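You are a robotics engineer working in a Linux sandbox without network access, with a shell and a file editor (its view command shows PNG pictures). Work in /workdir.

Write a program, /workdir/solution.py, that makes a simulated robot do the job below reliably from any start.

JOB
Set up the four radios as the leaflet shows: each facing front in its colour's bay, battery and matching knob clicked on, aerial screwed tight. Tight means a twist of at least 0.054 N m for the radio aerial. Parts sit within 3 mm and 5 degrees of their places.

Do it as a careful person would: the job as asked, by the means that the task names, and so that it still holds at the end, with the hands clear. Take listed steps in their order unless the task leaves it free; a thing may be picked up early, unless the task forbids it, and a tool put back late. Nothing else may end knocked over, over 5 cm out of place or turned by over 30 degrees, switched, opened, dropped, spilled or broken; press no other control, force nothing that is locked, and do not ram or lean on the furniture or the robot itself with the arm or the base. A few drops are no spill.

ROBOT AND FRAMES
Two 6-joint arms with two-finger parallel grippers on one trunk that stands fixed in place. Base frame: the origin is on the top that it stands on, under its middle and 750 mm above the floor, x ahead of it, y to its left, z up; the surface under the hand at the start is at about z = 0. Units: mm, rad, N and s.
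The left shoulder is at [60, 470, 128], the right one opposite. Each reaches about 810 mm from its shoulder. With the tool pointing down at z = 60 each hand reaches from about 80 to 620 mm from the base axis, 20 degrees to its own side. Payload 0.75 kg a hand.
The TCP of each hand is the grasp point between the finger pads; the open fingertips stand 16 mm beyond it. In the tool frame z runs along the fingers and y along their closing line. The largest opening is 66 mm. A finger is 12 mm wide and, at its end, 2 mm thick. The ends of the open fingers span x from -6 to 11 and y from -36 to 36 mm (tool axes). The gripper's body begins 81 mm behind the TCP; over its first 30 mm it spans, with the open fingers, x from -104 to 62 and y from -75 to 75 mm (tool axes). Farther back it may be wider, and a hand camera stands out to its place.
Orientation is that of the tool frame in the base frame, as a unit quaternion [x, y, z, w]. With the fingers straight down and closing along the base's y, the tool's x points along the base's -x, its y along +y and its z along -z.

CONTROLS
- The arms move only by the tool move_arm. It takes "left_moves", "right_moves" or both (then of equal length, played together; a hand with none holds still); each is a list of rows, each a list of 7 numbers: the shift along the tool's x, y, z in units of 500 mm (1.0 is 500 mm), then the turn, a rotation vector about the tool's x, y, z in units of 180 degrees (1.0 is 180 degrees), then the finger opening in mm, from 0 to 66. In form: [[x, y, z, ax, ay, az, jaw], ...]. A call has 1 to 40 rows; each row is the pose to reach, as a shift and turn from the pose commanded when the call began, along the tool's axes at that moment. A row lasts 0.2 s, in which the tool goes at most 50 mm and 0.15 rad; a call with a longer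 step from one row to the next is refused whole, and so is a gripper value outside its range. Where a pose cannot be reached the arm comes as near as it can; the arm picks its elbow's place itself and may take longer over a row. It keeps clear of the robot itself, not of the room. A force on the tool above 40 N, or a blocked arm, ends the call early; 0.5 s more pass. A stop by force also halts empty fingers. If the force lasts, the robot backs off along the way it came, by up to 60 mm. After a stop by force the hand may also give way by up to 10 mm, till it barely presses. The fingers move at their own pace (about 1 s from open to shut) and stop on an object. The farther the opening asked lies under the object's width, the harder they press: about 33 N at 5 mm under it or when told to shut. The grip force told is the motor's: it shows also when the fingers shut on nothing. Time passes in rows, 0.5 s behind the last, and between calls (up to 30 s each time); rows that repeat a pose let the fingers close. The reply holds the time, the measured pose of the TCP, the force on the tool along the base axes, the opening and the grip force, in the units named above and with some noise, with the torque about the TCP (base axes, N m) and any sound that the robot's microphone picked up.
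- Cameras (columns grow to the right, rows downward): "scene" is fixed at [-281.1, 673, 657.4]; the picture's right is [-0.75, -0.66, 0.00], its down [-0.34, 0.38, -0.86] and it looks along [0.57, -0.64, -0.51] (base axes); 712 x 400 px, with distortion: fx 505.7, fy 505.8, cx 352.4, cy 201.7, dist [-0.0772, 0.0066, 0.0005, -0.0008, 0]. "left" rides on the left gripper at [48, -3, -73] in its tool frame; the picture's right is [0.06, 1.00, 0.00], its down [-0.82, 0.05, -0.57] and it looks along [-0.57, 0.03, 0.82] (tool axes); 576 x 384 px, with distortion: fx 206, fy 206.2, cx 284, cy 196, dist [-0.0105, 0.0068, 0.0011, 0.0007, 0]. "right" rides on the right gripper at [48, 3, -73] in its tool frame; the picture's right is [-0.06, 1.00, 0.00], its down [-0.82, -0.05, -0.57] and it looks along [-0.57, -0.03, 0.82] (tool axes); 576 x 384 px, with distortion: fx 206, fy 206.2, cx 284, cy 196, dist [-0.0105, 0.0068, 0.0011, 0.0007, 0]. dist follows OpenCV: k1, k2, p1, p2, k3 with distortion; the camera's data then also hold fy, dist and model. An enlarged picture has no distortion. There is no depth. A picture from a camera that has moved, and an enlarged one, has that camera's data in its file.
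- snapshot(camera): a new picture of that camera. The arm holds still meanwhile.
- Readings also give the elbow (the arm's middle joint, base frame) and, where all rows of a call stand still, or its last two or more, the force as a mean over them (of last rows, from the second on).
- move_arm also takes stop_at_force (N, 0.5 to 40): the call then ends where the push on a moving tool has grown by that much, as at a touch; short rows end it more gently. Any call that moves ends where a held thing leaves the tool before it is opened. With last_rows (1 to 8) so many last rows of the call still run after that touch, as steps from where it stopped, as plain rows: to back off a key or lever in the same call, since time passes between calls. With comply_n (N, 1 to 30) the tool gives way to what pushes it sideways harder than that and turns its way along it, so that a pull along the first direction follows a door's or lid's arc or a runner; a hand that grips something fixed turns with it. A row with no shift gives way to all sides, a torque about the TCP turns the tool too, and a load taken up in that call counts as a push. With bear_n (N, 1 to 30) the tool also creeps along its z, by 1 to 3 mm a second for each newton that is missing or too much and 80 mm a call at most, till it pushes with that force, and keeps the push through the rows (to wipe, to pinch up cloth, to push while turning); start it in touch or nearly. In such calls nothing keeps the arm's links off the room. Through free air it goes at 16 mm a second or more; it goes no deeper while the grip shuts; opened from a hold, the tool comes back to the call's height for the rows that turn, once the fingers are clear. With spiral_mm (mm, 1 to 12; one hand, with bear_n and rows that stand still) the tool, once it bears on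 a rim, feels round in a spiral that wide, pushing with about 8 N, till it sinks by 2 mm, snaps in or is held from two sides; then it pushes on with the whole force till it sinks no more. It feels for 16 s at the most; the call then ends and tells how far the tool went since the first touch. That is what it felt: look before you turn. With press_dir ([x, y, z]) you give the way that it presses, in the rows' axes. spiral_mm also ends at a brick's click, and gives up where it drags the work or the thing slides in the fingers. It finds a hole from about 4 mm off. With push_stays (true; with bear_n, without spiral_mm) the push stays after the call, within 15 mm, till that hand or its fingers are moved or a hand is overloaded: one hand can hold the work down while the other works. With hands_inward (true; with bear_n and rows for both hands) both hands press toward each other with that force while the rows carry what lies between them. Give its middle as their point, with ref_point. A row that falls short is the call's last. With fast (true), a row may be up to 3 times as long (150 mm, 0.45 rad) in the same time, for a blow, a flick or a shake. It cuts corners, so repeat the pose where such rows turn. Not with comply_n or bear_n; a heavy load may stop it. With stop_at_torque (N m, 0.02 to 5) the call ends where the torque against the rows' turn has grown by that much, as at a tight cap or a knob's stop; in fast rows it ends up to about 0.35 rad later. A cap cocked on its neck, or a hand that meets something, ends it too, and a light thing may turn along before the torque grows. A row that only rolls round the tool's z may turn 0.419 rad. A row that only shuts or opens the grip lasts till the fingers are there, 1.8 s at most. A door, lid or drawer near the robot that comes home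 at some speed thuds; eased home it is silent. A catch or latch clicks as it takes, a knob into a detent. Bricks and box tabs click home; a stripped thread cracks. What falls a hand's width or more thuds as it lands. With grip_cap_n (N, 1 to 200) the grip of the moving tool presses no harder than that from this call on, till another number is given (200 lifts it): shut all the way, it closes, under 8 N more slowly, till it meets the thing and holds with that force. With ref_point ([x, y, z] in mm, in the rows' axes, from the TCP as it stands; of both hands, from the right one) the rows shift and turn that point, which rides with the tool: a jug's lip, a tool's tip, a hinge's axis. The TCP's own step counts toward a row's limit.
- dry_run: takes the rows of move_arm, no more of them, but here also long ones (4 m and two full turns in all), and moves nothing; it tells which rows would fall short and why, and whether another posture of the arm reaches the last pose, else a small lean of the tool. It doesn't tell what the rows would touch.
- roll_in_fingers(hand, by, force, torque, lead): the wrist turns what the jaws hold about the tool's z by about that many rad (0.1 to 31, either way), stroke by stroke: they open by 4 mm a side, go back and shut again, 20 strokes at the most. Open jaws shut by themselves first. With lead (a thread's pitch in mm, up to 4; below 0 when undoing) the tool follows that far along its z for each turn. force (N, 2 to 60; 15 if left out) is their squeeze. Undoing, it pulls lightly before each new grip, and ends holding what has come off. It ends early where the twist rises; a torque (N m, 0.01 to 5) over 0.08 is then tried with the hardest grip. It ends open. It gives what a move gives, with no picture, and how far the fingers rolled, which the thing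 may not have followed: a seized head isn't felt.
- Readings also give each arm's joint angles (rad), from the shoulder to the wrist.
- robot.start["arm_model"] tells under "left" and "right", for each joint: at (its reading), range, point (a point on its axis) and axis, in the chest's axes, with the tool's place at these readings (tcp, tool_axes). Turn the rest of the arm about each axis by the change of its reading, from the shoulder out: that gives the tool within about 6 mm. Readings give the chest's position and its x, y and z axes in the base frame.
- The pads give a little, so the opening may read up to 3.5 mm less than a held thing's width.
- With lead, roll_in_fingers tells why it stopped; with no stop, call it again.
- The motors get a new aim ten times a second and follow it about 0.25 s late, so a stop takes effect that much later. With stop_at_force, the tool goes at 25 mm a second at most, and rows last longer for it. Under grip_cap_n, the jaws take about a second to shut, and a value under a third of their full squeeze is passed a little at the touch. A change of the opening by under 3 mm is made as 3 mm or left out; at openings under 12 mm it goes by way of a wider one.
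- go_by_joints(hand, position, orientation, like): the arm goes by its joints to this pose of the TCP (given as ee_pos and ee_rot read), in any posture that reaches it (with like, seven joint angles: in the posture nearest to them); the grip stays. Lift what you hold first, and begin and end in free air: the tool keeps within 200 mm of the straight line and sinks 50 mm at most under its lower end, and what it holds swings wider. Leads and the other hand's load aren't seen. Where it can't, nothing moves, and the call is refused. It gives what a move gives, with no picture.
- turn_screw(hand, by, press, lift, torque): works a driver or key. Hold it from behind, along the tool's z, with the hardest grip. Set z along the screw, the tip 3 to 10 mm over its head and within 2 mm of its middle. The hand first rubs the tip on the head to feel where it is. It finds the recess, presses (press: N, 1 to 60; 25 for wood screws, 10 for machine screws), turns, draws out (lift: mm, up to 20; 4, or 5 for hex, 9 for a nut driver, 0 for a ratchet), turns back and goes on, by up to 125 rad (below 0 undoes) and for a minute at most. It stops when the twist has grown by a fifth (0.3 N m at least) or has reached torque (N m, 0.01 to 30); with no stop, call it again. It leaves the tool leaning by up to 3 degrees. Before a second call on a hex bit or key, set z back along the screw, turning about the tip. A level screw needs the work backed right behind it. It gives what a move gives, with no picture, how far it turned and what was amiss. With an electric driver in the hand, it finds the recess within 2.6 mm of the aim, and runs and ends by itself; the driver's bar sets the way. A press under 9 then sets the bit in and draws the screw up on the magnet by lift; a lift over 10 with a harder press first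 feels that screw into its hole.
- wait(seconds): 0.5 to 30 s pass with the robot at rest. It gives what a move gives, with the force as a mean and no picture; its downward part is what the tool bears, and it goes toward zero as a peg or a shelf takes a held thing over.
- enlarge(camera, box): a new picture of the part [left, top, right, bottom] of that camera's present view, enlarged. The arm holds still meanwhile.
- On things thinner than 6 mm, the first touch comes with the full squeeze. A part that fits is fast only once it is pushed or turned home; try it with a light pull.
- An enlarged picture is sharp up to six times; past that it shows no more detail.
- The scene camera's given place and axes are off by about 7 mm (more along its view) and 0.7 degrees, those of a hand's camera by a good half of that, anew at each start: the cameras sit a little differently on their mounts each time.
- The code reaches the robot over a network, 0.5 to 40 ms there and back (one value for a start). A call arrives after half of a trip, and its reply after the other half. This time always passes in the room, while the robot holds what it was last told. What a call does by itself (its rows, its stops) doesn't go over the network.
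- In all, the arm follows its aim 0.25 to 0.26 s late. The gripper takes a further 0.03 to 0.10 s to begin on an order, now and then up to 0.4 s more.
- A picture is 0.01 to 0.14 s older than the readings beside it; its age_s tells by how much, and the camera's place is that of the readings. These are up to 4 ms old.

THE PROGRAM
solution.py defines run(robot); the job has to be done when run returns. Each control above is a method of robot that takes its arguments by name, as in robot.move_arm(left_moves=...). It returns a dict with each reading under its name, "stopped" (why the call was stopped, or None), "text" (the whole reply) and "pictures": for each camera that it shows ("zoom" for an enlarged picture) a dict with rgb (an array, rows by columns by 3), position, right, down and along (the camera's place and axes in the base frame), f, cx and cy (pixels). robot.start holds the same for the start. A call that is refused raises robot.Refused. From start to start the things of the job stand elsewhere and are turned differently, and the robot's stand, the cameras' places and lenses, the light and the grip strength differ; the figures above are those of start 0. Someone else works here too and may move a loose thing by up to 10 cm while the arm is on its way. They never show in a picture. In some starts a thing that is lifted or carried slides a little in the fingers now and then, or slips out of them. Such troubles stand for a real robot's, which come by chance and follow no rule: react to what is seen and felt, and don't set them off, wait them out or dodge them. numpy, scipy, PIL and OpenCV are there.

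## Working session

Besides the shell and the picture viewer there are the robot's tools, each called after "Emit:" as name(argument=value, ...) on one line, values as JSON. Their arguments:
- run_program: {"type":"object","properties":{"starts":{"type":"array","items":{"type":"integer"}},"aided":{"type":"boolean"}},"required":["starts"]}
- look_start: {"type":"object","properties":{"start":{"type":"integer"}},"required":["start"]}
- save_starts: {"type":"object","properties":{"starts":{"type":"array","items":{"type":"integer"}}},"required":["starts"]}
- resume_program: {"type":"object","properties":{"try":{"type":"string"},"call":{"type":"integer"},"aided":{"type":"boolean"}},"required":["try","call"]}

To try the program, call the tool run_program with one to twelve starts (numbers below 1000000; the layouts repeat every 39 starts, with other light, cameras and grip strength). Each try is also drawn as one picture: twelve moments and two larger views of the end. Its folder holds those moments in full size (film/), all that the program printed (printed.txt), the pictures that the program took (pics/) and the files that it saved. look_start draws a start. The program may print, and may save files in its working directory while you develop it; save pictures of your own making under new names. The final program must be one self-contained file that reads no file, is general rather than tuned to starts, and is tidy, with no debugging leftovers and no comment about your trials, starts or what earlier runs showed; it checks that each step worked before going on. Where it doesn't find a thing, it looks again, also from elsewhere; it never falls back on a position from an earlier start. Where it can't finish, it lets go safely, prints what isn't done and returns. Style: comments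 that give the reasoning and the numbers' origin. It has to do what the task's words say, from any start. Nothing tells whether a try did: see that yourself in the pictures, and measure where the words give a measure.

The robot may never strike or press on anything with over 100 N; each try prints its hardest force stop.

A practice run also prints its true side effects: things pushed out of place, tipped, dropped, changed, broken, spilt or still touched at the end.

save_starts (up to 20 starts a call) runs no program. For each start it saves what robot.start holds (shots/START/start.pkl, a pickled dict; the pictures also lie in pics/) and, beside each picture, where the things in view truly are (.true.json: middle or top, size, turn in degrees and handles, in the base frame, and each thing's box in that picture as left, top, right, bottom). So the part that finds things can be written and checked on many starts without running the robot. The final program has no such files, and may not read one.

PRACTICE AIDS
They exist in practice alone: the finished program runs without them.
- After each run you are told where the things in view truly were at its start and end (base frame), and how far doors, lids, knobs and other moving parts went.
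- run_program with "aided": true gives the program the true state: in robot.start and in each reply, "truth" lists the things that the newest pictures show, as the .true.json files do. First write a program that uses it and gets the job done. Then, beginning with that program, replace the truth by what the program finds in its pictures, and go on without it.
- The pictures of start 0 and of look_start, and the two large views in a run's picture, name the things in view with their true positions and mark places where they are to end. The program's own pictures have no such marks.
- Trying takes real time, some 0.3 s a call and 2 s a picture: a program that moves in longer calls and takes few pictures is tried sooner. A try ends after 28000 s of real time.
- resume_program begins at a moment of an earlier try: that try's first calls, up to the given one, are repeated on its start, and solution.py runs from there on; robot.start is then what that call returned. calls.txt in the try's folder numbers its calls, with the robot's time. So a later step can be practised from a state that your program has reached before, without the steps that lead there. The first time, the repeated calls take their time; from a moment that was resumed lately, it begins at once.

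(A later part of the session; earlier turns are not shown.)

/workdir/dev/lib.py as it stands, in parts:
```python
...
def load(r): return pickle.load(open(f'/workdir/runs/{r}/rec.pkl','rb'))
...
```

Emit:
run_program(starts=[117,118,119,120,121,122,123,124,125,126,127,128], aided=true)

```text
start 117: the program ran to its end; ended at 1106 s after 904 calls; force stops 0; side effects: none; picture: runs/046_start117/film.png
truly, at the start (base frame, mm): radio charger middle [258.0, -42.0, 17.0], turned -96.0 degrees; red crew radio middle [368.0, -425.0, 63.0], turned -90.0 degrees; yellow crew radio middle [364.0, 319.0, 63.0], turned -90.0 degrees; green crew radio middle [383.0, -301.0, 63.0], turned -149.0 degrees; blue crew radio middle [376.0, 210.0, 63.0], turned -2.0 degrees; radio battery middle [298.0, -424.0, 55.0], turned -90.0 degrees; red channel knob middle [220.0, 292.0, 18.0], turned -90.0 degrees; radio aerial middle [224.0, -396.0, 40.0], turned -90.0 degrees; radio battery middle [294.0, 320.0, 55.0], turned -90.0 degrees; yellow channel knob middle [220.0, 172.0, 18.0], turned -90.0 degrees; radio aerial middle [220.0, 348.0, 40.0], turned -90.0 degrees; radio battery middle [298.0, -304.0, 55.0], turned -90.0 degrees; green channel knob middle [222.0, -428.0, 18.0], turned -59.0 degrees; radio aerial middle [224.0, -276.0, 40.0], turned -90.0 degrees; radio battery middle [294.0, 200.0, 55.0], turned -90.0 degrees; blue channel knob middle [224.0, -332.0, 18.0], turned -90.0 degrees
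truly, at the end (base frame, mm): radio charger middle [258.0, -42.0, 17.0], turned -96.0 degrees; red crew radio middle [284.0, 73.0, 66.0], turned -95.0 degrees; yellow crew radio middle [276.0, -5.0, 66.0], turned -95.0 degrees; green crew radio middle [267.0, -82.0, 66.0], turned -95.0 degrees; blue crew radio middle [259.0, -160.0, 66.0], turned -96.0 degrees; radio battery middle [270.0, -161.0, 64.0], turned -96.0 degrees; red channel knob middle [274.0, 60.0, 119.0], turned -51.0 degrees; radio aerial middle [251.0, -146.0, 141.0], turned -136.0 degrees; radio battery middle [296.0, 72.0, 64.0], turned -95.0 degrees; yellow channel knob middle [266.0, -17.0, 119.0], turned -36.0 degrees; radio aerial middle [276.0, 86.0, 141.0], turned -60.0 degrees; radio battery middle [279.0, -84.0, 64.0], turned -96.0 degrees; green channel knob middle [257.0, -95.0, 119.0], turned -111.0 degrees; radio aerial middle [260.0, -69.0, 141.0], turned -136.0 degrees; radio battery middle [287.0, -6.0, 64.0], turned -95.0 degrees; blue channel knob middle [249.0, -172.0, 119.0], turned -141.0 degrees
All four radios are set up.

start 118: the program ran to its end; ended at 1276 s after 993 calls; force stops 0; side effects: none; picture: runs/046_start118/film.png
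truly, at the start (base frame, mm): radio charger middle [240.0, -57.0, 17.0], turned -97.0 degrees; red crew radio middle [367.0, -422.0, 63.0], turned -90.0 degrees; yellow crew radio middle [356.0, 320.0, 63.0], turned -88.0 degrees; green crew radio middle [367.0, -302.0, 63.0], turned -90.0 degrees; blue crew radio middle [360.0, 200.0, 63.0], turned -88.0 degrees; radio battery middle [297.0, -422.0, 55.0], turned -90.0 degrees; red channel knob middle [219.0, 300.0, 18.0], turned 28.0 degrees; radio aerial middle [223.0, -394.0, 40.0], turned -90.0 degrees; radio battery middle [286.0, 317.0, 55.0], turned -88.0 degrees; yellow channel knob middle [217.0, 167.0, 18.0], turned -88.0 degrees; radio aerial middle [211.0, 343.0, 40.0], turned -88.0 degrees; radio battery middle [297.0, -302.0, 55.0], turned -90.0 degrees; green channel knob middle [223.0, -450.0, 18.0], turned -90.0 degrees; radio aerial middle [223.0, -274.0, 40.0], turned -90.0 degrees; radio battery middle [290.0, 197.0, 55.0], turned -88.0 degrees; blue channel knob middle [223.0, -330.0, 18.0], turned -90.0 degrees
truly, at the end (base frame, mm): radio charger middle [240.0, -57.0, 17.0], turned -97.0 degrees; red crew radio middle [269.0, 57.0, 66.0], turned -97.0 degrees; yellow crew radio middle [259.0, -20.0, 66.0], turned -96.0 degrees; green crew radio middle [249.0, -98.0, 66.0], turned -97.0 degrees; blue crew radio middle [240.0, -175.0, 66.0], turned -96.0 degrees; radio battery middle [251.0, -176.0, 64.0], turned -96.0 degrees; red channel knob middle [258.0, 45.0, 119.0], turned 67.0 degrees; radio aerial middle [232.0, -162.0, 141.0], turned -152.0 degrees; radio battery middle [280.0, 56.0, 64.0], turned -97.0 degrees; yellow channel knob middle [249.0, -33.0, 119.0], turned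 -31.0 degrees; radio aerial middle [261.0, 70.0, 141.0], turned 4.0 degrees; radio battery middle [261.0, -99.0, 64.0], turned -97.0 degrees; green channel knob middle [239.0, -110.0, 119.0], turned -97.0 degrees; radio aerial middle [242.0, -84.0, 141.0], turned -136.0 degrees; radio battery middle [270.0, -22.0, 64.0], turned -96.0 degrees; blue channel knob middle [229.0, -188.0, 119.0], turned -140.0 degrees
All four radios are set up.

start 119: the program ran to its end; ended at 1210 s after 874 calls; force stops 0; side effects: none; picture: runs/046_start119/film.png
truly, at the start (base frame, mm): radio charger middle [246.0, -14.0, 17.0], turned -11.0 degrees; red crew radio middle [367.0, -422.0, 63.0], turned -90.0 degrees; yellow crew radio middle [343.0, 304.0, 63.0], turned 0.0 degrees; green crew radio middle [350.0, -299.0, 63.0], turned 12.0 degrees; blue crew radio middle [329.0, 194.0, 63.0], turned -94.0 degrees; radio battery middle [297.0, -422.0, 55.0], turned -90.0 degrees; red channel knob middle [192.0, 296.0, 18.0], turned -94.0 degrees; radio aerial middle [223.0, -394.0, 40.0], turned -90.0 degrees; radio battery middle [267.0, 319.0, 55.0], turned -94.0 degrees; yellow channel knob middle [184.0, 176.0, 18.0], turned -94.0 degrees; radio aerial middle [196.0, 352.0, 40.0], turned -94.0 degrees; radio battery middle [297.0, -302.0, 55.0], turned -90.0 degrees; green channel knob middle [241.0, -458.0, 18.0], turned 115.0 degrees; radio aerial middle [223.0, -274.0, 40.0], turned -90.0 degrees; radio battery middle [259.0, 199.0, 55.0], turned -94.0 degrees; blue channel knob middle [227.0, -344.0, 18.0], turned 37.0 degrees
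truly, at the end (base frame, mm): radio charger middle [246.0, -14.0, 17.0], turned -11.0 degrees; red crew radio middle [133.0, 21.0, 66.0], turned -10.0 degrees; yellow crew radio middle [210.0, 7.0, 66.0], turned -10.0 degrees; green crew radio middle [286.0, -7.0, 66.0], turned -11.0 degrees; blue crew radio middle [363.0, -22.0, 66.0], turned -10.0 degrees; radio battery middle [365.0, -11.0, 64.0], turned -11.0 degrees; red channel knob middle [145.0, 10.0, 119.0], turned 48.0 degrees; radio aerial middle [349.0, -29.0, 141.0], turned -35.0 degrees; radio battery middle [135.0, 33.0, 64.0], turned -11.0 degrees; yellow channel knob middle [222.0, -4.0, 119.0], turned 52.0 degrees; radio aerial middle [119.0, 15.0, 141.0], turned 38.0 degrees; radio battery middle [289.0, 4.0, 64.0], turned -10.0 degrees; green channel knob middle [298.0, -19.0, 119.0], turned -173.0 degrees; radio aerial middle [273.0, -14.0, 141.0], turned -63.0 degrees; radio battery middle [212.0, 18.0, 64.0], turned -11.0 degrees; blue channel knob middle [375.0, -33.0, 119.0], turned 69.0 degrees
All four radios are set up.

start 120: the program ran to its end; ended at 1296 s after 982 calls; force stops 0; side effects: none; picture: runs/046_start120/film.png
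truly, at the start (base frame, mm): radio charger middle [303.0, 9.0, 17.0], turned -90.0 degrees; red crew radio middle [343.0, -384.0, 63.0], turned -20.0 degrees; yellow crew radio middle [367.0, 372.0, 63.0], turned -90.0 degrees; green crew radio middle [335.0, -249.0, 63.0], turned 81.0 degrees; blue crew radio middle [352.0, 232.0, 63.0], turned 163.0 degrees; radio battery middle [283.0, -367.0, 55.0], turned -94.0 degrees; red channel knob middle [228.0, 328.0, 18.0], turned 12.0 degrees; radio aerial middle [211.0, -334.0, 40.0], turned -94.0 degrees; radio battery middle [297.0, 372.0, 55.0], turned -90.0 degrees; yellow channel knob middle [223.0, 224.0, 18.0], turned -90.0 degrees; radio aerial middle [223.0, 400.0, 40.0], turned -90.0 degrees; radio battery middle [290.0, -247.0, 55.0], turned -94.0 degrees; green channel knob middle [207.0, -390.0, 18.0], turned -94.0 degrees; radio aerial middle [219.0, -214.0, 40.0], turned -94.0 degrees; radio battery middle [297.0, 252.0, 55.0], turned -90.0 degrees; blue channel knob middle [215.0, -270.0, 18.0], turned -94.0 degrees
truly, at the end (base frame, mm): radio charger middle [304.0, 9.0, 17.0], turned -90.0 degrees; red crew radio middle [318.0, 126.0, 66.0], turned -89.0 degrees; yellow crew radio middle [318.0, 48.0, 66.0], turned -90.0 degrees; green crew radio middle [318.0, -30.0, 66.0], turned -89.0 degrees; blue crew radio middle [318.0, -108.0, 66.0], turned -90.0 degrees; radio battery middle [329.0, -108.0, 64.0], turned -90.0 degrees; red channel knob middle [309.0, 112.0, 119.0], turned 70.0 degrees; radio aerial middle [309.0, -96.0, 141.0], turned -130.0 degrees; radio battery middle [330.0, 48.0, 64.0], turned -90.0 degrees; yellow channel knob middle [309.0, 34.0, 119.0], turned -30.0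 degrees; radio aerial middle [309.0, 138.0, 141.0], turned -55.0 degrees; radio battery middle [329.0, -30.0, 64.0], turned -89.0 degrees; green channel knob middle [309.0, -44.0, 119.0], turned -122.0 degrees; radio aerial middle [309.0, -18.0, 141.0], turned -147.0 degrees; radio battery middle [329.0, 126.0, 64.0], turned -90.0 degrees; blue channel knob middle [309.0, -122.0, 119.0], turned -143.0 degrees
All four radios are set up.

start 121: the program ran to its end; ended at 1251 s after 969 calls; force stops 0; side effects: none; picture: runs/046_start121/film.png
truly, at the start (base frame, mm): radio charger middle [260.0, -6.0, 17.0], turned -109.0 degrees; red crew radio middle [367.0, -372.0, 63.0], turned -90.0 degrees; yellow crew radio middle [374.0, 371.0, 63.0], turned -87.0 degrees; green crew radio middle [367.0, -252.0, 63.0], turned -90.0 degrees; blue crew radio middle [379.0, 251.0, 63.0], turned -87.0 degrees; radio battery middle [297.0, -372.0, 55.0], turned -90.0 degrees; red channel knob middle [231.0, 337.0, 18.0], turned -87.0 degrees; radio aerial middle [223.0, -344.0, 40.0], turned -90.0 degrees; radio battery middle [303.0, 368.0, 55.0], turned -87.0 degrees; radio aerial middle [228.0, 393.0, 40.0], turned -87.0 degrees; radio battery middle [297.0, -252.0, 55.0], turned -90.0 degrees; green channel knob middle [223.0, -400.0, 18.0], turned -90.0 degrees; radio aerial middle [223.0, -224.0, 40.0], turned -90.0 degrees; radio battery middle [309.0, 248.0, 55.0], turned -87.0 degrees; blue channel knob middle [223.0, -280.0, 18.0], turned -90.0 degrees; radio aerial middle [234.0, 273.0, 40.0], turned -87.0 degrees
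truly, at the end (base frame, mm): radio charger middle [260.0, -6.0, 17.0], turned -109.0 degrees; red crew radio middle [311.0, 100.0, 66.0], turned -108.0 degrees; yellow crew radio middle [286.0, 26.0, 66.0], turned -108.0 degrees; green crew radio middle [261.0, -47.0, 66.0], turned -109.0 degrees; blue crew radio middle [235.0, -121.0, 66.0], turned -108.0 degrees; radio battery middle [246.0, -125.0, 64.0], turned -108.0 degrees; red channel knob middle [299.0, 90.0, 119.0], turned -60.0 degrees; radio aerial middle [230.0, -107.0, 141.0], turned -148.0 degrees; radio battery middle [322.0, 96.0, 64.0], turned -108.0 degrees; yellow channel knob middle [273.0, 16.0, 119.0], turned -77.0 degrees; radio aerial middle [307.0, 115.0, 141.0], turned -72.0 degrees; radio battery middle [272.0, -51.0, 64.0], turned -109.0 degrees; green channel knob middle [248.0, -57.0, 119.0], turned -110.0 degrees; radio aerial middle [256.0, -33.0, 141.0], turned -162.0 degrees; radio battery middle [297.0, 23.0, 64.0], turned -108.0 degrees; blue channel knob middle [222.0, -131.0, 119.0], turned -153.0 degrees
All four radios are set up.

start 122: the program ran to its end; ended at 1629 s after 1166 calls; force stops 0; side effects: none; picture: runs/046_start122/film.png
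truly, at the start (base frame, mm): radio charger middle [270.0, 2.0, 17.0], turned -114.0 degrees; red crew radio middle [351.0, -381.0, 63.0], turned 56.0 degrees; yellow crew radio middle [354.0, 369.0, 63.0], turned 129.0 degrees; green crew radio middle [352.0, -251.0, 63.0], turned -128.0 degrees; blue crew radio middle [380.0, 271.0, 63.0], turned -36.0 degrees; radio battery middle [297.0, -372.0, 55.0], turned -90.0 degrees; red channel knob middle [235.0, 370.0, 18.0], turned -173.0 degrees; radio aerial middle [223.0, -344.0, 40.0], turned -90.0 degrees; radio battery middle [297.0, 372.0, 55.0], turned -90.0 degrees; yellow channel knob middle [223.0, 224.0, 18.0], turned -90.0 degrees; radio aerial middle [223.0, 400.0, 40.0], turned -90.0 degrees; radio battery middle [297.0, -252.0, 55.0], turned -90.0 degrees; green channel knob middle [223.0, -400.0, 18.0], turned -90.0 degrees; radio aerial middle [223.0, -224.0, 40.0], turned -90.0 degrees; radio battery middle [297.0, 252.0, 55.0], turned -90.0 degrees; blue channel knob middle [223.0, -280.0, 18.0], turned -90.0 degrees
truly, at the end (base frame, mm): radio charger middle [270.0, 2.0, 17.0], turned -114.0 degrees; red crew radio middle [331.0, 103.0, 66.0], turned -113.0 degrees; yellow crew radio middle [299.0, 32.0, 66.0], turned -114.0 degrees; green crew radio middle [267.0, -40.0, 66.0], turned -113.0 degrees; blue crew radio middle [235.0, -111.0, 66.0], turned -113.0 degrees; radio battery middle [246.0, -115.0, 64.0], turned -113.0 degrees; radio battery middle [341.0, 98.0, 64.0], turned -114.0 degrees; yellow channel knob middle [285.0, 23.0, 119.0], turned -54.0 degrees; radio aerial middle [327.0, 118.0, 141.0], turned -79.0 degrees; radio battery middle [277.0, -44.0, 64.0], turned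 -113.0 degrees; radio battery middle [309.0, 27.0, 64.0], turned -114.0 degrees; blue channel knob middle [222.0, -120.0, 119.0], turned -159.0 degrees; radio aerial middle [296.0, 47.0, 141.0], turned -72.0 degrees; crew radio parts board middle [296.0, 312.0, 12.0], turned -90.0 degrees; crew radio parts board middle [296.0, -312.0, 12.0], turned -90.0 degrees; pen cap middle [619.0, -303.0, 102.0], turned 27.0 degrees
All four radios are set up.

start 123: the program ran to its end; ended at 1204 s after 893 calls; force stops 0; side effects: none; picture: runs/046_start123/film.png
truly, at the start (base frame, mm): radio charger middle [234.0, 45.0, 17.0], turned -32.0 degrees; red crew radio middle [355.0, -311.0, 63.0], turned 73.0 degrees; yellow crew radio middle [353.0, 408.0, 63.0], turned 2.0 degrees; green crew radio middle [372.0, -204.0, 63.0], turned -91.0 degrees; blue crew radio middle [358.0, 299.0, 63.0], turned -88.0 degrees; radio battery middle [299.0, -322.0, 55.0], turned -91.0 degrees; red channel knob middle [210.0, 385.0, 18.0], turned -88.0 degrees; radio aerial middle [226.0, -292.0, 40.0], turned -91.0 degrees; radio battery middle [283.0, 416.0, 55.0], turned -88.0 degrees; yellow channel knob middle [205.0, 275.0, 18.0], turned 19.0 degrees; radio aerial middle [208.0, 441.0, 40.0], turned -88.0 degrees; radio battery middle [302.0, -202.0, 55.0], turned -91.0 degrees; green channel knob middle [225.0, -348.0, 18.0], turned -91.0 degrees; radio aerial middle [229.0, -172.0, 40.0], turned -91.0 degrees; radio battery middle [287.0, 296.0, 55.0], turned -88.0 degrees; blue channel knob middle [235.0, -209.0, 18.0], turned -2.0 degrees
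truly, at the end (base frame, mm): radio charger middle [234.0, 45.0, 17.0], turned -32.0 degrees; red crew radio middle [143.0, 119.0, 66.0], turned -32.0 degrees; yellow crew radio middle [209.0, 78.0, 66.0], turned -31.0 degrees; green crew radio middle [275.0, 37.0, 66.0], turned -31.0 degrees; blue crew radio middle [341.0, -5.0, 66.0], turned -31.0 degrees; radio battery middle [347.0, 5.0, 64.0], turned -31.0 degrees; red channel knob middle [150.0, 104.0, 119.0], turned 15.0 degrees; radio aerial middle [326.0, -6.0, 141.0], turned -73.0 degrees; radio battery middle [149.0, 128.0, 64.0], turned -32.0 degrees; yellow channel knob middle [215.0, 63.0, 119.0], turned 153.0 degrees; radio aerial middle [128.0, 118.0, 141.0], turned -14.0 degrees; radio battery middle [281.0, 46.0, 64.0], turned -31.0 degrees; green channel knob middle [282.0, 22.0, 119.0], turned -61.0 degrees; radio aerial middle [260.0, 36.0, 141.0], turned -91.0 degrees; radio battery middle [215.0, 87.0, 64.0], turned -31.0 degrees; blue channel knob middle [348.0, -19.0, 119.0], turned -18.0 degrees
All four radios are set up.

start 124: the program ran to its end; ended at 1256 s after 911 calls; force stops 0; side effects: none; picture: runs/046_start124/film.png
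truly, at the start (base frame, mm): radio charger middle [258.0, 0.0, 17.0], turned 97.0 degrees; red crew radio middle [367.0, -372.0, 63.0], turned -90.0 degrees; yellow crew radio middle [367.0, 372.0, 63.0], turned -90.0 degrees; green crew radio middle [367.0, -252.0, 63.0], turned -90.0 degrees; blue crew radio middle [367.0, 252.0, 63.0], turned -90.0 degrees; radio battery middle [297.0, -372.0, 55.0], turned -90.0 degrees; red channel knob middle [223.0, 344.0, 18.0], turned -90.0 degrees; radio aerial middle [223.0, -344.0, 40.0], turned -90.0 degrees; radio battery middle [297.0, 372.0, 55.0], turned -90.0 degrees; radio aerial middle [223.0, 400.0, 40.0], turned -90.0 degrees; radio battery middle [297.0, -252.0, 55.0], turned -90.0 degrees; radio aerial middle [223.0, -224.0, 40.0], turned -90.0 degrees; radio battery middle [297.0, 252.0, 55.0], turned -90.0 degrees; blue channel knob middle [223.0, -280.0, 18.0], turned -90.0 degrees; crew radio leaflet middle [535.0, 0.0, 133.0], turned -90.0 degrees; crew radio parts board middle [295.0, -312.0, 12.0], turned -90.0 degrees
truly, at the end (base frame, mm): radio charger middle [258.0, 0.0, 17.0], turned 97.0 degrees; red crew radio middle [259.0, -118.0, 66.0], turned 98.0 degrees; yellow crew radio middle [249.0, -40.0, 66.0], turned 98.0 degrees; green crew radio middle [239.0, 37.0, 66.0], turned 98.0 degrees; blue crew radio middle [230.0, 114.0, 66.0], turned 98.0 degrees; radio battery middle [238.0, -42.0, 64.0], turned 98.0 degrees; red channel knob middle [266.0, -103.0, 119.0], turned -8.0 degrees; radio aerial middle [260.0, -52.0, 141.0], turned 57.0 degrees; radio battery middle [228.0, 36.0, 64.0], turned 98.0 degrees; yellow channel knob middle [256.0, -26.0, 119.0], turned 144.0 degrees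; radio aerial middle [250.0, 26.0, 141.0], turned 131.0 degrees; radio battery middle [248.0, -119.0, 64.0], turned 98.0 degrees; green channel knob middle [246.0, 52.0, 119.0], turned 75.0 degrees; radio aerial middle [269.0, -129.0, 141.0], turned 40.0 degrees; radio battery middle [218.0, 113.0, 64.0], turned 98.0 degrees; blue channel knob middle [237.0, 129.0, 119.0], turned -152.0 degrees
All four radios are set up.

start 125: the program ran to its end; ended at 1257 s after 904 calls; force stops 0; side effects: none; picture: runs/046_start125/film.png
truly, at the start (base frame, mm): radio charger middle [231.0, -46.0, 17.0], turned 167.0 degrees; red crew radio middle [383.0, -373.0, 63.0], turned -90.0 degrees; yellow crew radio middle [367.0, 372.0, 63.0], turned -90.0 degrees; green crew radio middle [382.0, -253.0, 63.0], turned -90.0 degrees; blue crew radio middle [367.0, 252.0, 63.0], turned -90.0 degrees; radio battery middle [312.0, -373.0, 55.0], turned -90.0 degrees; red channel knob middle [223.0, 344.0, 18.0], turned -90.0 degrees; radio aerial middle [239.0, -345.0, 40.0], turned -90.0 degrees; radio battery middle [297.0, 372.0, 55.0], turned -90.0 degrees; yellow channel knob middle [207.0, 208.0, 18.0], turned -40.0 degrees; radio aerial middle [223.0, 400.0, 40.0], turned -90.0 degrees; radio battery middle [312.0, -253.0, 55.0], turned -90.0 degrees; green channel knob middle [239.0, -401.0, 18.0], turned -90.0 degrees; radio aerial middle [238.0, -225.0, 40.0], turned -90.0 degrees; radio battery middle [297.0, 252.0, 55.0], turned -90.0 degrees; blue channel knob middle [238.0, -281.0, 18.0], turned -90.0 degrees
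truly, at the end (base frame, mm): radio charger middle [231.0, -47.0, 17.0], turned 167.0 degrees; red crew radio middle [341.0, -87.0, 66.0], turned 168.0 degrees; yellow crew radio middle [266.0, -69.0, 66.0], turned 168.0 degrees; green crew radio middle [190.0, -51.0, 66.0], turned 167.0 degrees; blue crew radio middle [114.0, -34.0, 66.0], turned 167.0 degrees; radio battery middle [263.0, -80.0, 64.0], turned 167.0 degrees; red channel knob middle [330.0, -75.0, 119.0], turned 61.0 degrees; radio aerial middle [280.0, -63.0, 141.0], turned 163.0 degrees; radio battery middle [187.0, -63.0, 64.0], turned 168.0 degrees; yellow channel knob middle [254.0, -58.0, 119.0], turned -77.0 degrees; radio aerial middle [204.0, -45.0, 141.0], turned -159.0 degrees; radio battery middle [339.0, -98.0, 64.0], turned 167.0 degrees; green channel knob middle [178.0, -40.0, 119.0], turned 148.0 degrees; radio aerial middle [355.0, -81.0, 141.0], turned 113.0 degrees; radio battery middle [111.0, -45.0, 64.0], turned 167.0 degrees; blue channel knob middle [103.0, -22.0, 119.0], turned 102.0 degrees
All four radios are set up.

start 126: the program ran to its end; ended at 1053 s after 846 calls; force stops 0; side effects: none; picture: runs/046_start126/film.png
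truly, at the start (base frame, mm): radio charger middle [255.0, -67.0, 17.0], turned -90.0 degrees; red crew radio middle [367.0, -422.0, 63.0], turned -90.0 degrees; yellow crew radio middle [367.0, 322.0, 63.0], turned -90.0 degrees; green crew radio middle [367.0, -302.0, 63.0], turned -90.0 degrees; blue crew radio middle [361.0, 194.0, 63.0], turned -4.0 degrees; radio battery middle [297.0, -422.0, 55.0], turned -90.0 degrees; radio aerial middle [223.0, -394.0, 40.0], turned -90.0 degrees; yellow channel knob middle [228.0, 159.0, 18.0], turned -2.0 degrees; radio battery middle [297.0, -302.0, 55.0], turned -90.0 degrees; green channel knob middle [223.0, -450.0, 18.0], turned -90.0 degrees; radio aerial middle [223.0, -274.0, 40.0], turned -90.0 degrees; radio battery middle [297.0, 202.0, 55.0], turned -90.0 degrees; blue channel knob middle [223.0, -330.0, 18.0], turned -90.0 degrees; radio aerial middle [223.0, 230.0, 40.0], turned -90.0 degrees; crew radio parts board middle [295.0, 262.0, 12.0], turned -90.0 degrees; crew radio parts board middle [295.0, -362.0, 12.0], turned -90.0 degrees
truly, at the end (base frame, mm): radio charger middle [255.0, -66.0, 17.0], turned -90.0 degrees; red crew radio middle [269.0, 51.0, 66.0], turned -89.0 degrees; yellow crew radio middle [269.0, -27.0, 66.0], turned -89.0 degrees; green crew radio middle [270.0, -105.0, 66.0], turned -89.0 degrees; blue crew radio middle [270.0, -183.0, 66.0], turned -89.0 degrees; radio battery middle [281.0, -183.0, 64.0], turned -89.0 degrees; red channel knob middle [261.0, 37.0, 119.0], turned -45.0 degrees; radio aerial middle [261.0, -171.0, 141.0], turned -130.0 degrees; radio battery middle [281.0, -27.0, 64.0], turned -89.0 degrees; yellow channel knob middle [261.0, -41.0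, 119.0], turned 72.0 degrees; radio aerial middle [260.0, 63.0, 141.0], turned -39.0 degrees; radio battery middle [281.0, -105.0, 64.0], turned -90.0 degrees; green channel knob middle [261.0, -119.0, 119.0], turned -90.0 degrees; radio aerial middle [261.0, -93.0, 141.0], turned -131.0 degrees; radio battery middle [281.0, 51.0, 64.0], turned -90.0 degrees; blue channel knob middle [261.0, -197.0, 119.0], turned -134.0 degrees
All four radios are set up.

start 127: the program ran to its end; ended at 1237 s after 903 calls; force stops 0; side effects: none; picture: runs/046_start127/film.png
truly, at the start (base frame, mm): radio charger middle [240.0, 63.0, 17.0], turned 155.0 degrees; red crew radio middle [373.0, -309.0, 63.0], turned -88.0 degrees; yellow crew radio middle [351.0, 415.0, 63.0], turned -90.0 degrees; green crew radio middle [368.0, -189.0, 63.0], turned -88.0 degrees; blue crew radio middle [336.0, 304.0, 63.0], turned -69.0 degrees; radio battery middle [303.0, -312.0, 55.0], turned -88.0 degrees; red channel knob middle [207.0, 386.0, 18.0], turned -90.0 degrees; radio aerial middle [228.0, -287.0, 40.0], turned -88.0 degrees; radio battery middle [280.0, 414.0, 55.0], turned -90.0 degrees; yellow channel knob middle [208.0, 266.0, 18.0], turned -90.0 degrees; radio aerial middle [206.0, 442.0, 40.0], turned -90.0 degrees; radio battery middle [298.0, -192.0, 55.0], turned -88.0 degrees; green channel knob middle [230.0, -343.0, 18.0], turned -88.0 degrees; radio aerial middle [223.0, -167.0, 40.0], turned -88.0 degrees; radio battery middle [281.0, 294.0, 55.0], turned -90.0 degrees; blue channel knob middle [242.0, -204.0, 18.0], turned 177.0 degrees
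truly, at the end (base frame, mm): radio charger middle [240.0, 63.0, 17.0], turned 155.0 degrees; red crew radio middle [341.0, 1.0, 66.0], turned 156.0 degrees; yellow crew radio middle [270.0, 34.0, 66.0], turned 156.0 degrees; green crew radio middle [199.0, 66.0, 66.0], turned 156.0 degrees; blue crew radio middle [128.0, 99.0, 66.0], turned 156.0 degrees; radio battery middle [266.0, 23.0, 64.0], turned 156.0 degrees; red channel knob middle [332.0, 15.0, 119.0], turned 176.0 degrees; radio aerial middle [285.0, 37.0, 141.0], turned 96.0 degrees; radio battery middle [195.0, 56.0, 64.0], turned 156.0 degrees; yellow channel knob middle [262.0, 47.0, 119.0], turned -140.0 degrees; radio aerial middle [214.0, 69.0, 141.0], turned 176.0 degrees; radio battery middle [336.0, -10.0, 64.0], turned 156.0 degrees; green channel knob middle [191.0, 80.0, 119.0], turned 93.0 degrees; radio aerial middle [356.0, 4.0, 141.0], turned 122.0 degrees; radio battery middle [123.0, 88.0, 64.0], turned 156.0 degrees; blue channel knob middle [119.0, 112.0, 119.0], turned 108.0 degrees
All four radios are set up.

start 128: the program ran to its end; ended at 6 s after 2 calls; force stops 0; side effects: none; picture: runs/046_start128/film.png
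truly, at the start (base frame, mm): radio charger middle [242.0, -51.0, 17.0], turned 90.0 degrees; red crew radio middle [352.0, -417.0, 63.0], turned -91.0 degrees; yellow crew radio middle [367.0, 322.0, 63.0], turned -90.0 degrees; green crew radio middle [359.0, -320.0, 63.0], turned 172.0 degrees; blue crew radio middle [367.0, 202.0, 63.0], turned -90.0 degrees; radio battery middle [281.0, -415.0, 55.0], turned -91.0 degrees; red channel knob middle [223.0, 294.0, 18.0], turned -90.0 degrees; radio aerial middle [208.0, -385.0, 40.0], turned -91.0 degrees; radio battery middle [297.0, 322.0, 55.0], turned -90.0 degrees; yellow channel knob middle [223.0, 174.0, 18.0], turned -90.0 degrees; radio aerial middle [223.0, 350.0, 40.0], turned -90.0 degrees; radio battery middle [284.0, -295.0, 55.0], turned -91.0 degrees; green channel knob middle [217.0, -423.0, 18.0], turned 164.0 degrees; radio aerial middle [211.0, -265.0, 40.0], turned -91.0 degrees; radio battery middle [297.0, 202.0, 55.0], turned -90.0 degrees; blue channel knob middle [210.0, -321.0, 18.0], turned -91.0 degrees
truly, at the end (base frame, mm): radio charger middle [242.0, -51.0, 17.0], turned 90.0 degrees; red crew radio middle [352.0, -417.0, 63.0], turned -91.0 degrees; yellow crew radio middle [367.0, 322.0, 63.0], turned -90.0 degrees; green crew radio middle [359.0, -320.0, 63.0], turned 172.0 degrees; blue crew radio middle [367.0, 202.0, 63.0], turned -90.0 degrees; radio battery middle [281.0, -415.0, 55.0], turned -91.0 degrees; red channel knob middle [223.0, 294.0, 18.0], turned -90.0 degrees; radio aerial middle [208.0, -385.0, 40.0], turned -91.0 degrees; radio battery middle [297.0, 322.0, 55.0], turned -90.0 degrees; yellow channel knob middle [223.0, 174.0, 18.0], turned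 -90.0 degrees; radio aerial middle [223.0, 350.0, 40.0], turned -90.0 degrees; radio battery middle [284.0, -295.0, 55.0], turned -91.0 degrees; green channel knob middle [217.0, -423.0, 18.0], turned 164.0 degrees; radio aerial middle [211.0, -265.0, 40.0], turned -91.0 degrees; radio battery middle [297.0, 202.0, 55.0], turned -90.0 degrees; blue channel knob middle [210.0, -321.0, 18.0], turned -91.0 degrees
the left arm was stopped on its way
Not done: red radio, yellow radio, green radio, blue radio, red radio's battery, yellow radio's battery, green radio's battery, blue radio's battery, red radio's knob, yellow radio's knob, green radio's knob, blue radio's knob, red radio's aerial, yellow radio's aerial, green radio's aerial, blue radio's aerial
```

```bash
cd /workdir; cat runs/046_start128/log.txt; cat runs/046_start128/calls.txt; python - <<'E'
import pickle,numpy as np
np.set_printoptions(suppress=True,linewidth=200,precision=3)
st,log,notes=pickle.load(open('runs/046_start128/rec.pkl','rb'))
for k in st:
    if k.startswith(('left','right')): print(k,st[k])
for n,k,r in log:
    print(n,{a:(np.array(b) if isinstance(b,list) else b) for a,b in k.items()});print(r['text'])
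E
python dev/events.py 046 12
```

```text
[2]   !! move_arm ['stopped in row 17 (left hand): the arm was blocked; the commanded pose is now the measured one']
[2]   MISHAP the left arm was stopped on its way move rest
1 1.4 s move_arm
2 5.8 s move_arm
left_ee_pos [290.6, -7.8, 203.0]
left_ee_rot [0.002, 1.0, 0.021, -0.011]
left_wrist_force [-0.6, 0.0, -0.3]
left_wrist_torque [0.09, 0.04, 0.02]
left_gripper_width 65.9
left_grasp_force 0.0
left_joint angles [1.121, 0.909, 0.0, 0.187, 0.002, 2.094, 1.117]
left_elbow [179.1, 223.9, 265.1]
right_ee_pos [366.5, -402.5, 273.8]
right_ee_rot [0.0, 1.0, -0.002, -0.004]
right_wrist_force [-0.9, -0.6, 0.0]
right_wrist_torque [0.0, 0.02, -0.02]
right_gripper_width 65.9
right_grasp_force 0.2
right_joint angles [0.216, -0.136, 0.0, 1.571, 0.0, 1.716, 0.215]
right_elbow [77.9, -466.0, 432.9]
move_arm {'right_moves': array([[ 0.038, -0.013, -0.008, -0.   , -0.001, -0.   , 66.   ],
       [ 0.095, -0.03 , -0.018, -0.002, -0.001, -0.   , 66.   ],
       [ 0.152, -0.048, -0.027, -0.002, -0.002, -0.   , 66.   ],
       [ 0.182, -0.057, -0.032, -0.002, -0.002, -0.   , 66.   ]])}
time_s: 1.4
left_ee_pos: [290.5, -7.9, 201.2]
left_ee_rot: [0.002, 1.0, 0.023, -0.012]
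left_wrist_force: [0.3, -0.3, -0.4]
left_wrist_torque: [0.02, 0.04, 0.0]
left_gripper_width: 65.9
left_grasp_force: 0.0
left_joint angles: [1.121, 0.911, 0.0, 0.19, 0.003, 2.093, 1.117]
left_elbow: [179.1, 223.9, 265.1]
right_ee_pos: [279.8, -429.9, 289.8]
right_ee_rot: [0.0, 1.0, 0.002, -0.002]
right_wrist_force: [2.5, 0.5, 1.5]
right_wrist_torque: [0.01, -0.11, 0.03]
right_gripper_width: 65.9
right_grasp_force: 0.0
right_joint angles: [0.176, -0.424, 0.0, 1.782, 0.005, 1.787, 0.176]
right_elbow: [-8.0, -481.9, 426.2]
right joints allow a turn about the tool's z of: [2.793, -3.142]
chest position: [0.2, -0.1, 128.0]
chest axes: [[1.0, 0.0, 0.0], [0.0, 1.0, 0.0], [0.0, 0.0, 1.0]]
move_arm {'left_moves': array([[-0.001,  0.027,  0.006, -0.002,  0.002,  0.001, 66.   ],
       [-0.   ,  0.057,  0.002, -0.001,  0.002,  0.001, 66.   ],
       [ 0.001,  0.094, -0.004, -0.   ,  0.003,  0.001, 66.   ],
       [ 0.002,  0.139, -0.011,  0.001,  0.003,  0.001, 66.   ],
       [ 0.004,  0.193, -0.02 ,  0.002,  0.003,  0.001, 66.   ],
       [ 0.007,  0.256, -0.03 ,  0.003,  0.002,  0.001, 66.   ],
       [ 0.009,  0.327, -0.041,  0.005,  0.002,  0.001, 66.   ],
       [ 0.011,  0.403, -0.053,  0.006,  0.002,  0.001, 66.   ],
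       [ 0.019,  0.487, -0.083,  0.014, -0.005,  0.   , 66.   ],
       [ 0.023,  0.562, -0.094,  0.015, -0.006, -0.002, 66.   ],
       [ 0.025,  0.633, -0.104,  0.015, -0.008, -0.002, 66.   ],
       [ 0.028,  0.696, -0.113,  0.015, -0.009,  0.   , 66.   ],
       [ 0.03 ,  0.75 , -0.121,  0.015, -0.01 ,  0.   , 66.   ],
       [ 0.032,  0.794, -0.127,  0.015, -0.011, -0.   , 66.   ],
       [ 0.034,  0.83 , -0.133,  0.015, -0.012, -0.   , 66.   ],
       [ 0.035,  0.859, -0.137,  0.014, -0.012, -0.   , 66.   ],
       [ 0.033,  0.883, -0.137,  0.015, -0.01 , -0.001, 66.   ]])}
time_s: 5.8
left_ee_pos: [383.8, 80.2, 268.7]
left_ee_rot: [-0.002, 1.0, -0.021, 0.007]
left_wrist_force: [-1.6, 2.2, -1.5]
left_wrist_torque: [0.04, 0.05, -0.03]
left_gripper_width: 65.9
left_grasp_force: 0.0
left_joint angles: [0.871, 0.864, 0.0, 0.017, 0.021, 2.218, 0.887]
left_elbow: [232.1, 266.3, 277.0]
right_ee_pos: [278.6, -430.4, 289.2]
right_ee_rot: [0.0, 1.0, 0.002, -0.003]
right_wrist_force: [-1.0, -0.8, -0.1]
right_wrist_torque: [-0.01, 0.02, 0.03]
right_gripper_width: 65.9
right_grasp_force: 0.1
right_joint angles: [0.176, -0.428, 0.0, 1.785, 0.005, 1.789, 0.176]
right_elbow: [-9.0, -481.9, 425.9]
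left joints allow a turn about the tool's z of: [0.0, 0.0]
chest position: [0.2, -0.1, 128.0]
chest axes: [[1.0, 0.0, 0.0], [0.0, 1.0, 0.0], [0.0, 0.0, 1.0]]
stops so far: 1
stopped in row 17 (left hand): the arm was blocked; the commanded pose is now the measured one
== 046_start117 done 16 spirals 5 pushes 8 calls 904
   744 MOVED blue channel knob [ 249. -173.  119.] -> [ 250. -169.  120.] yaw -142.0 tilt 2
   834 MOVED red channel knob [274.  60. 120.] -> [274.  66. 121.] yaw -52.0 tilt 3
== 046_start118 done 16 spirals 9 pushes 8 calls 993
   732 !! move_arm ['heard: thud', 'stopped in row 6 (left hand): the held thing left the tool; the commanded pose is now the measured one']
   732 MISHAP the aerial is not in the fingers any more __init__ dropped
   732 MOVED radio aerial [211. 343.  40.] -> [265. 268.  16.] yaw -107.0 tilt 90
   765 FOUND AGAIN aerial [265.5 271.3 15. ] tilt 91 yaw 74 buried 0.0
   765 IDENT 3 views merit 0.84 [265.5 271.3 15. ] tilt 91
   769 TURN aerial left merit 13.4 open 28 pick z [ 6.2 -1.8 -7.7] x up 0.64 goal [ 69.2 258.6 6.9] tilt 90 z [ 6.5 -0.8 -7.6]
   802 SLID radio aerial -6 at [265. 267. 202.] tilt 90
   803 SLID radio aerial 7 at [107. 254. 200.] tilt 91
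   820 TURN aerial left merit 13.6 open 28 pick z [-6.4 0.8 -7.7] x up -0.64 goal [100. 255. 0.] tilt 0 z [ 7.6 -0.9 -6.4]
   853 SLID radio aerial -15 at [107. 256. 223.] tilt 0
   974 MOVED yellow channel knob [247. -32. 120.] -> [251. -33. 120.] yaw -32.0 tilt 1
== 046_start119 done 16 spirals 3 pushes 8 calls 874
   99 MISHAP the green radio is not where it was __init__ pick
   120 FOUND AGAIN green radio [ 349.9 -295.1 62.2] tilt 0 yaw 12 buried 0.0
   120 IDENT 4 views merit 0.76 [ 349.7 -294.9 64.9] tilt 0
   742 MOVED blue channel knob [375. -33. 120.] -> [370. -33. 121.] yaw 68.0 tilt 3
== 046_start120 done 16 spirals 13 pushes 9 calls 982
   573 MOVED blue crew radio [ 317. -108.   82.] -> [ 318. -107.   78.] yaw -90.0 tilt 2
   574 MOVED blue crew radio [ 317. -108.   66.] -> [ 318. -108.   71.] yaw -90.0 tilt 2
   692 !! move_arm ['heard: pop']
== 046_start121 done 16 spirals 6 pushes 8 calls 969
   70 !! move_arm ['heard: thud', 'stopped in row 7 (right hand): the held thing left the tool; the commanded pose is now the measured one']
   70 MISHAP the red radio is not in the fingers any more __init__ dropped
   70 SLID red crew radio 129 at [ 366. -372.   63.] tilt 0
   107 FOUND AGAIN red radio [ 368.6 -371.8 62.2] tilt 0 yaw -90 buried 0.0
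   107 IDENT 4 views merit 0.78 [ 368.5 -371.9 64.2] tilt 0
   128 picked False right red radio w 65.8 None
   178 SLID red crew radio 8 at [309. 103. 187.] tilt 1
   326 SLID blue crew radio 7 at [ 234. -126.  180.] tilt 1
== 046_start122 done 16 spirals 9 pushes 9 calls 1166
   186 SLID yellow crew radio 5 at [294.  28. 187.] tilt 1
   391 MOVED radio battery [ 245. -117.   77.] -> [ 245. -117.   73.] yaw -114.0 tilt 1
   393 MOVED radio battery [ 245. -117.   73.] -> [ 245. -117.   65.] yaw -114.0 tilt 2
   835 MOVED red channel knob [317.  93. 120.] -> [321.  93. 120.] yaw 57.0 tilt 2
   878 !! move_arm ['stopped in row 8 (left hand): the held thing left the tool; the commanded pose is now the measured one']
   878 MISHAP the aerial is not in the fingers any more __init__ dropped
   907 IDENT 4 views merit 0.00
   919 IDENT 3 views merit 0.12 [327.2 155.7 48.1] tilt 51
   938 IDENT 4 views merit 0.23 [313. 374.7 19. ] tilt 102
   964 IDENT 3 views merit 0.24 [175.9 452.5 6.7] tilt 89
   1004 IDENT 4 views merit 0.23 [343.9 132. 67.6] tilt 33
   1018 IDENT 3 views merit 0.27 [267.9 -11.6 33.5] tilt 90
== 046_start123 done 16 spirals 7 pushes 8 calls 893
   72 !! move_arm ['stopped in row 7 (right hand): the held thing left the tool; the commanded pose is now the measured one']
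   72 MISHAP the red radio is not in the fingers any more __init__ dropped
   72 SLID red crew radio 117 at [ 354. -313.   63.] tilt 0
   105 FOUND AGAIN red radio [ 363.4 -316.6 62.2] tilt 0 yaw 73 buried 0.0
   105 IDENT 4 views merit 0.78 [ 363.5 -316.3 65.2] tilt 0
   316 SLID radio battery 8 at [278.  46. 177.] tilt 10
== 046_start124 done 16 spirals 6 pushes 8 calls 911
   150 SLID yellow crew radio 7 at [245. -36. 185.] tilt 5
== 046_start125 done 16 spirals 12 pushes 8 calls 904
   708 MOVED yellow channel knob [255. -57. 120.] -> [254. -61. 120.] yaw -78.0 tilt 2
   715 MISHAP the aerial is not where it was __init__ centre_on
   799 MOVED green channel knob [179. -38. 119.] -> [181. -44. 121.] yaw 148.0 tilt 3
== 046_start126 done 16 spirals 4 pushes 8 calls 846
   219 SLID blue crew radio 5 at [ 264. -191.  188.] tilt 1
== 046_start127 done 16 spirals 13 pushes 8 calls 903
   232 SLID radio battery 7 at [329. -18. 185.] tilt 2
   656 MOVED radio battery [336. -10.  78.] -> [337.  -8.  72.] yaw 155.0 tilt 1
   656 MOVED red crew radio [341.   1.  66.] -> [342.   2.  73.] yaw 155.0 tilt 1
   687 MOVED red channel knob [334.  16. 124.] -> [332.  12. 124.] yaw 176.0 tilt 2
   733 MOVED radio battery [264.  22.  64.] -> [264.  23.  70.] yaw 154.0 tilt 1
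   733 MOVED yellow channel knob [264.  49. 123.] -> [260.  47. 125.] yaw -141.0 tilt 1
   733 MOVED yellow crew radio [270.  34.  66.] -> [269.  33.  71.] yaw 154.0 tilt 1
   791 MOVED green channel knob [191.  80. 119.] -> [193.  76. 121.] yaw 92.0 tilt 3
   791 MOVED green crew radio [199.  68.  67.] -> [200.  64.  67.] yaw 155.0 tilt 3
   872 MOVED blue channel knob [120. 112. 120.] -> [120. 107. 123.] yaw 107.0 tilt 3
== 046_start128 done 0 spirals 0 pushes 0 calls 2
   2 !! move_arm ['stopped in row 17 (left hand): the arm was blocked; the commanded pose is now the measured one']
   2 MISHAP the left arm was stopped on its way move rest
```

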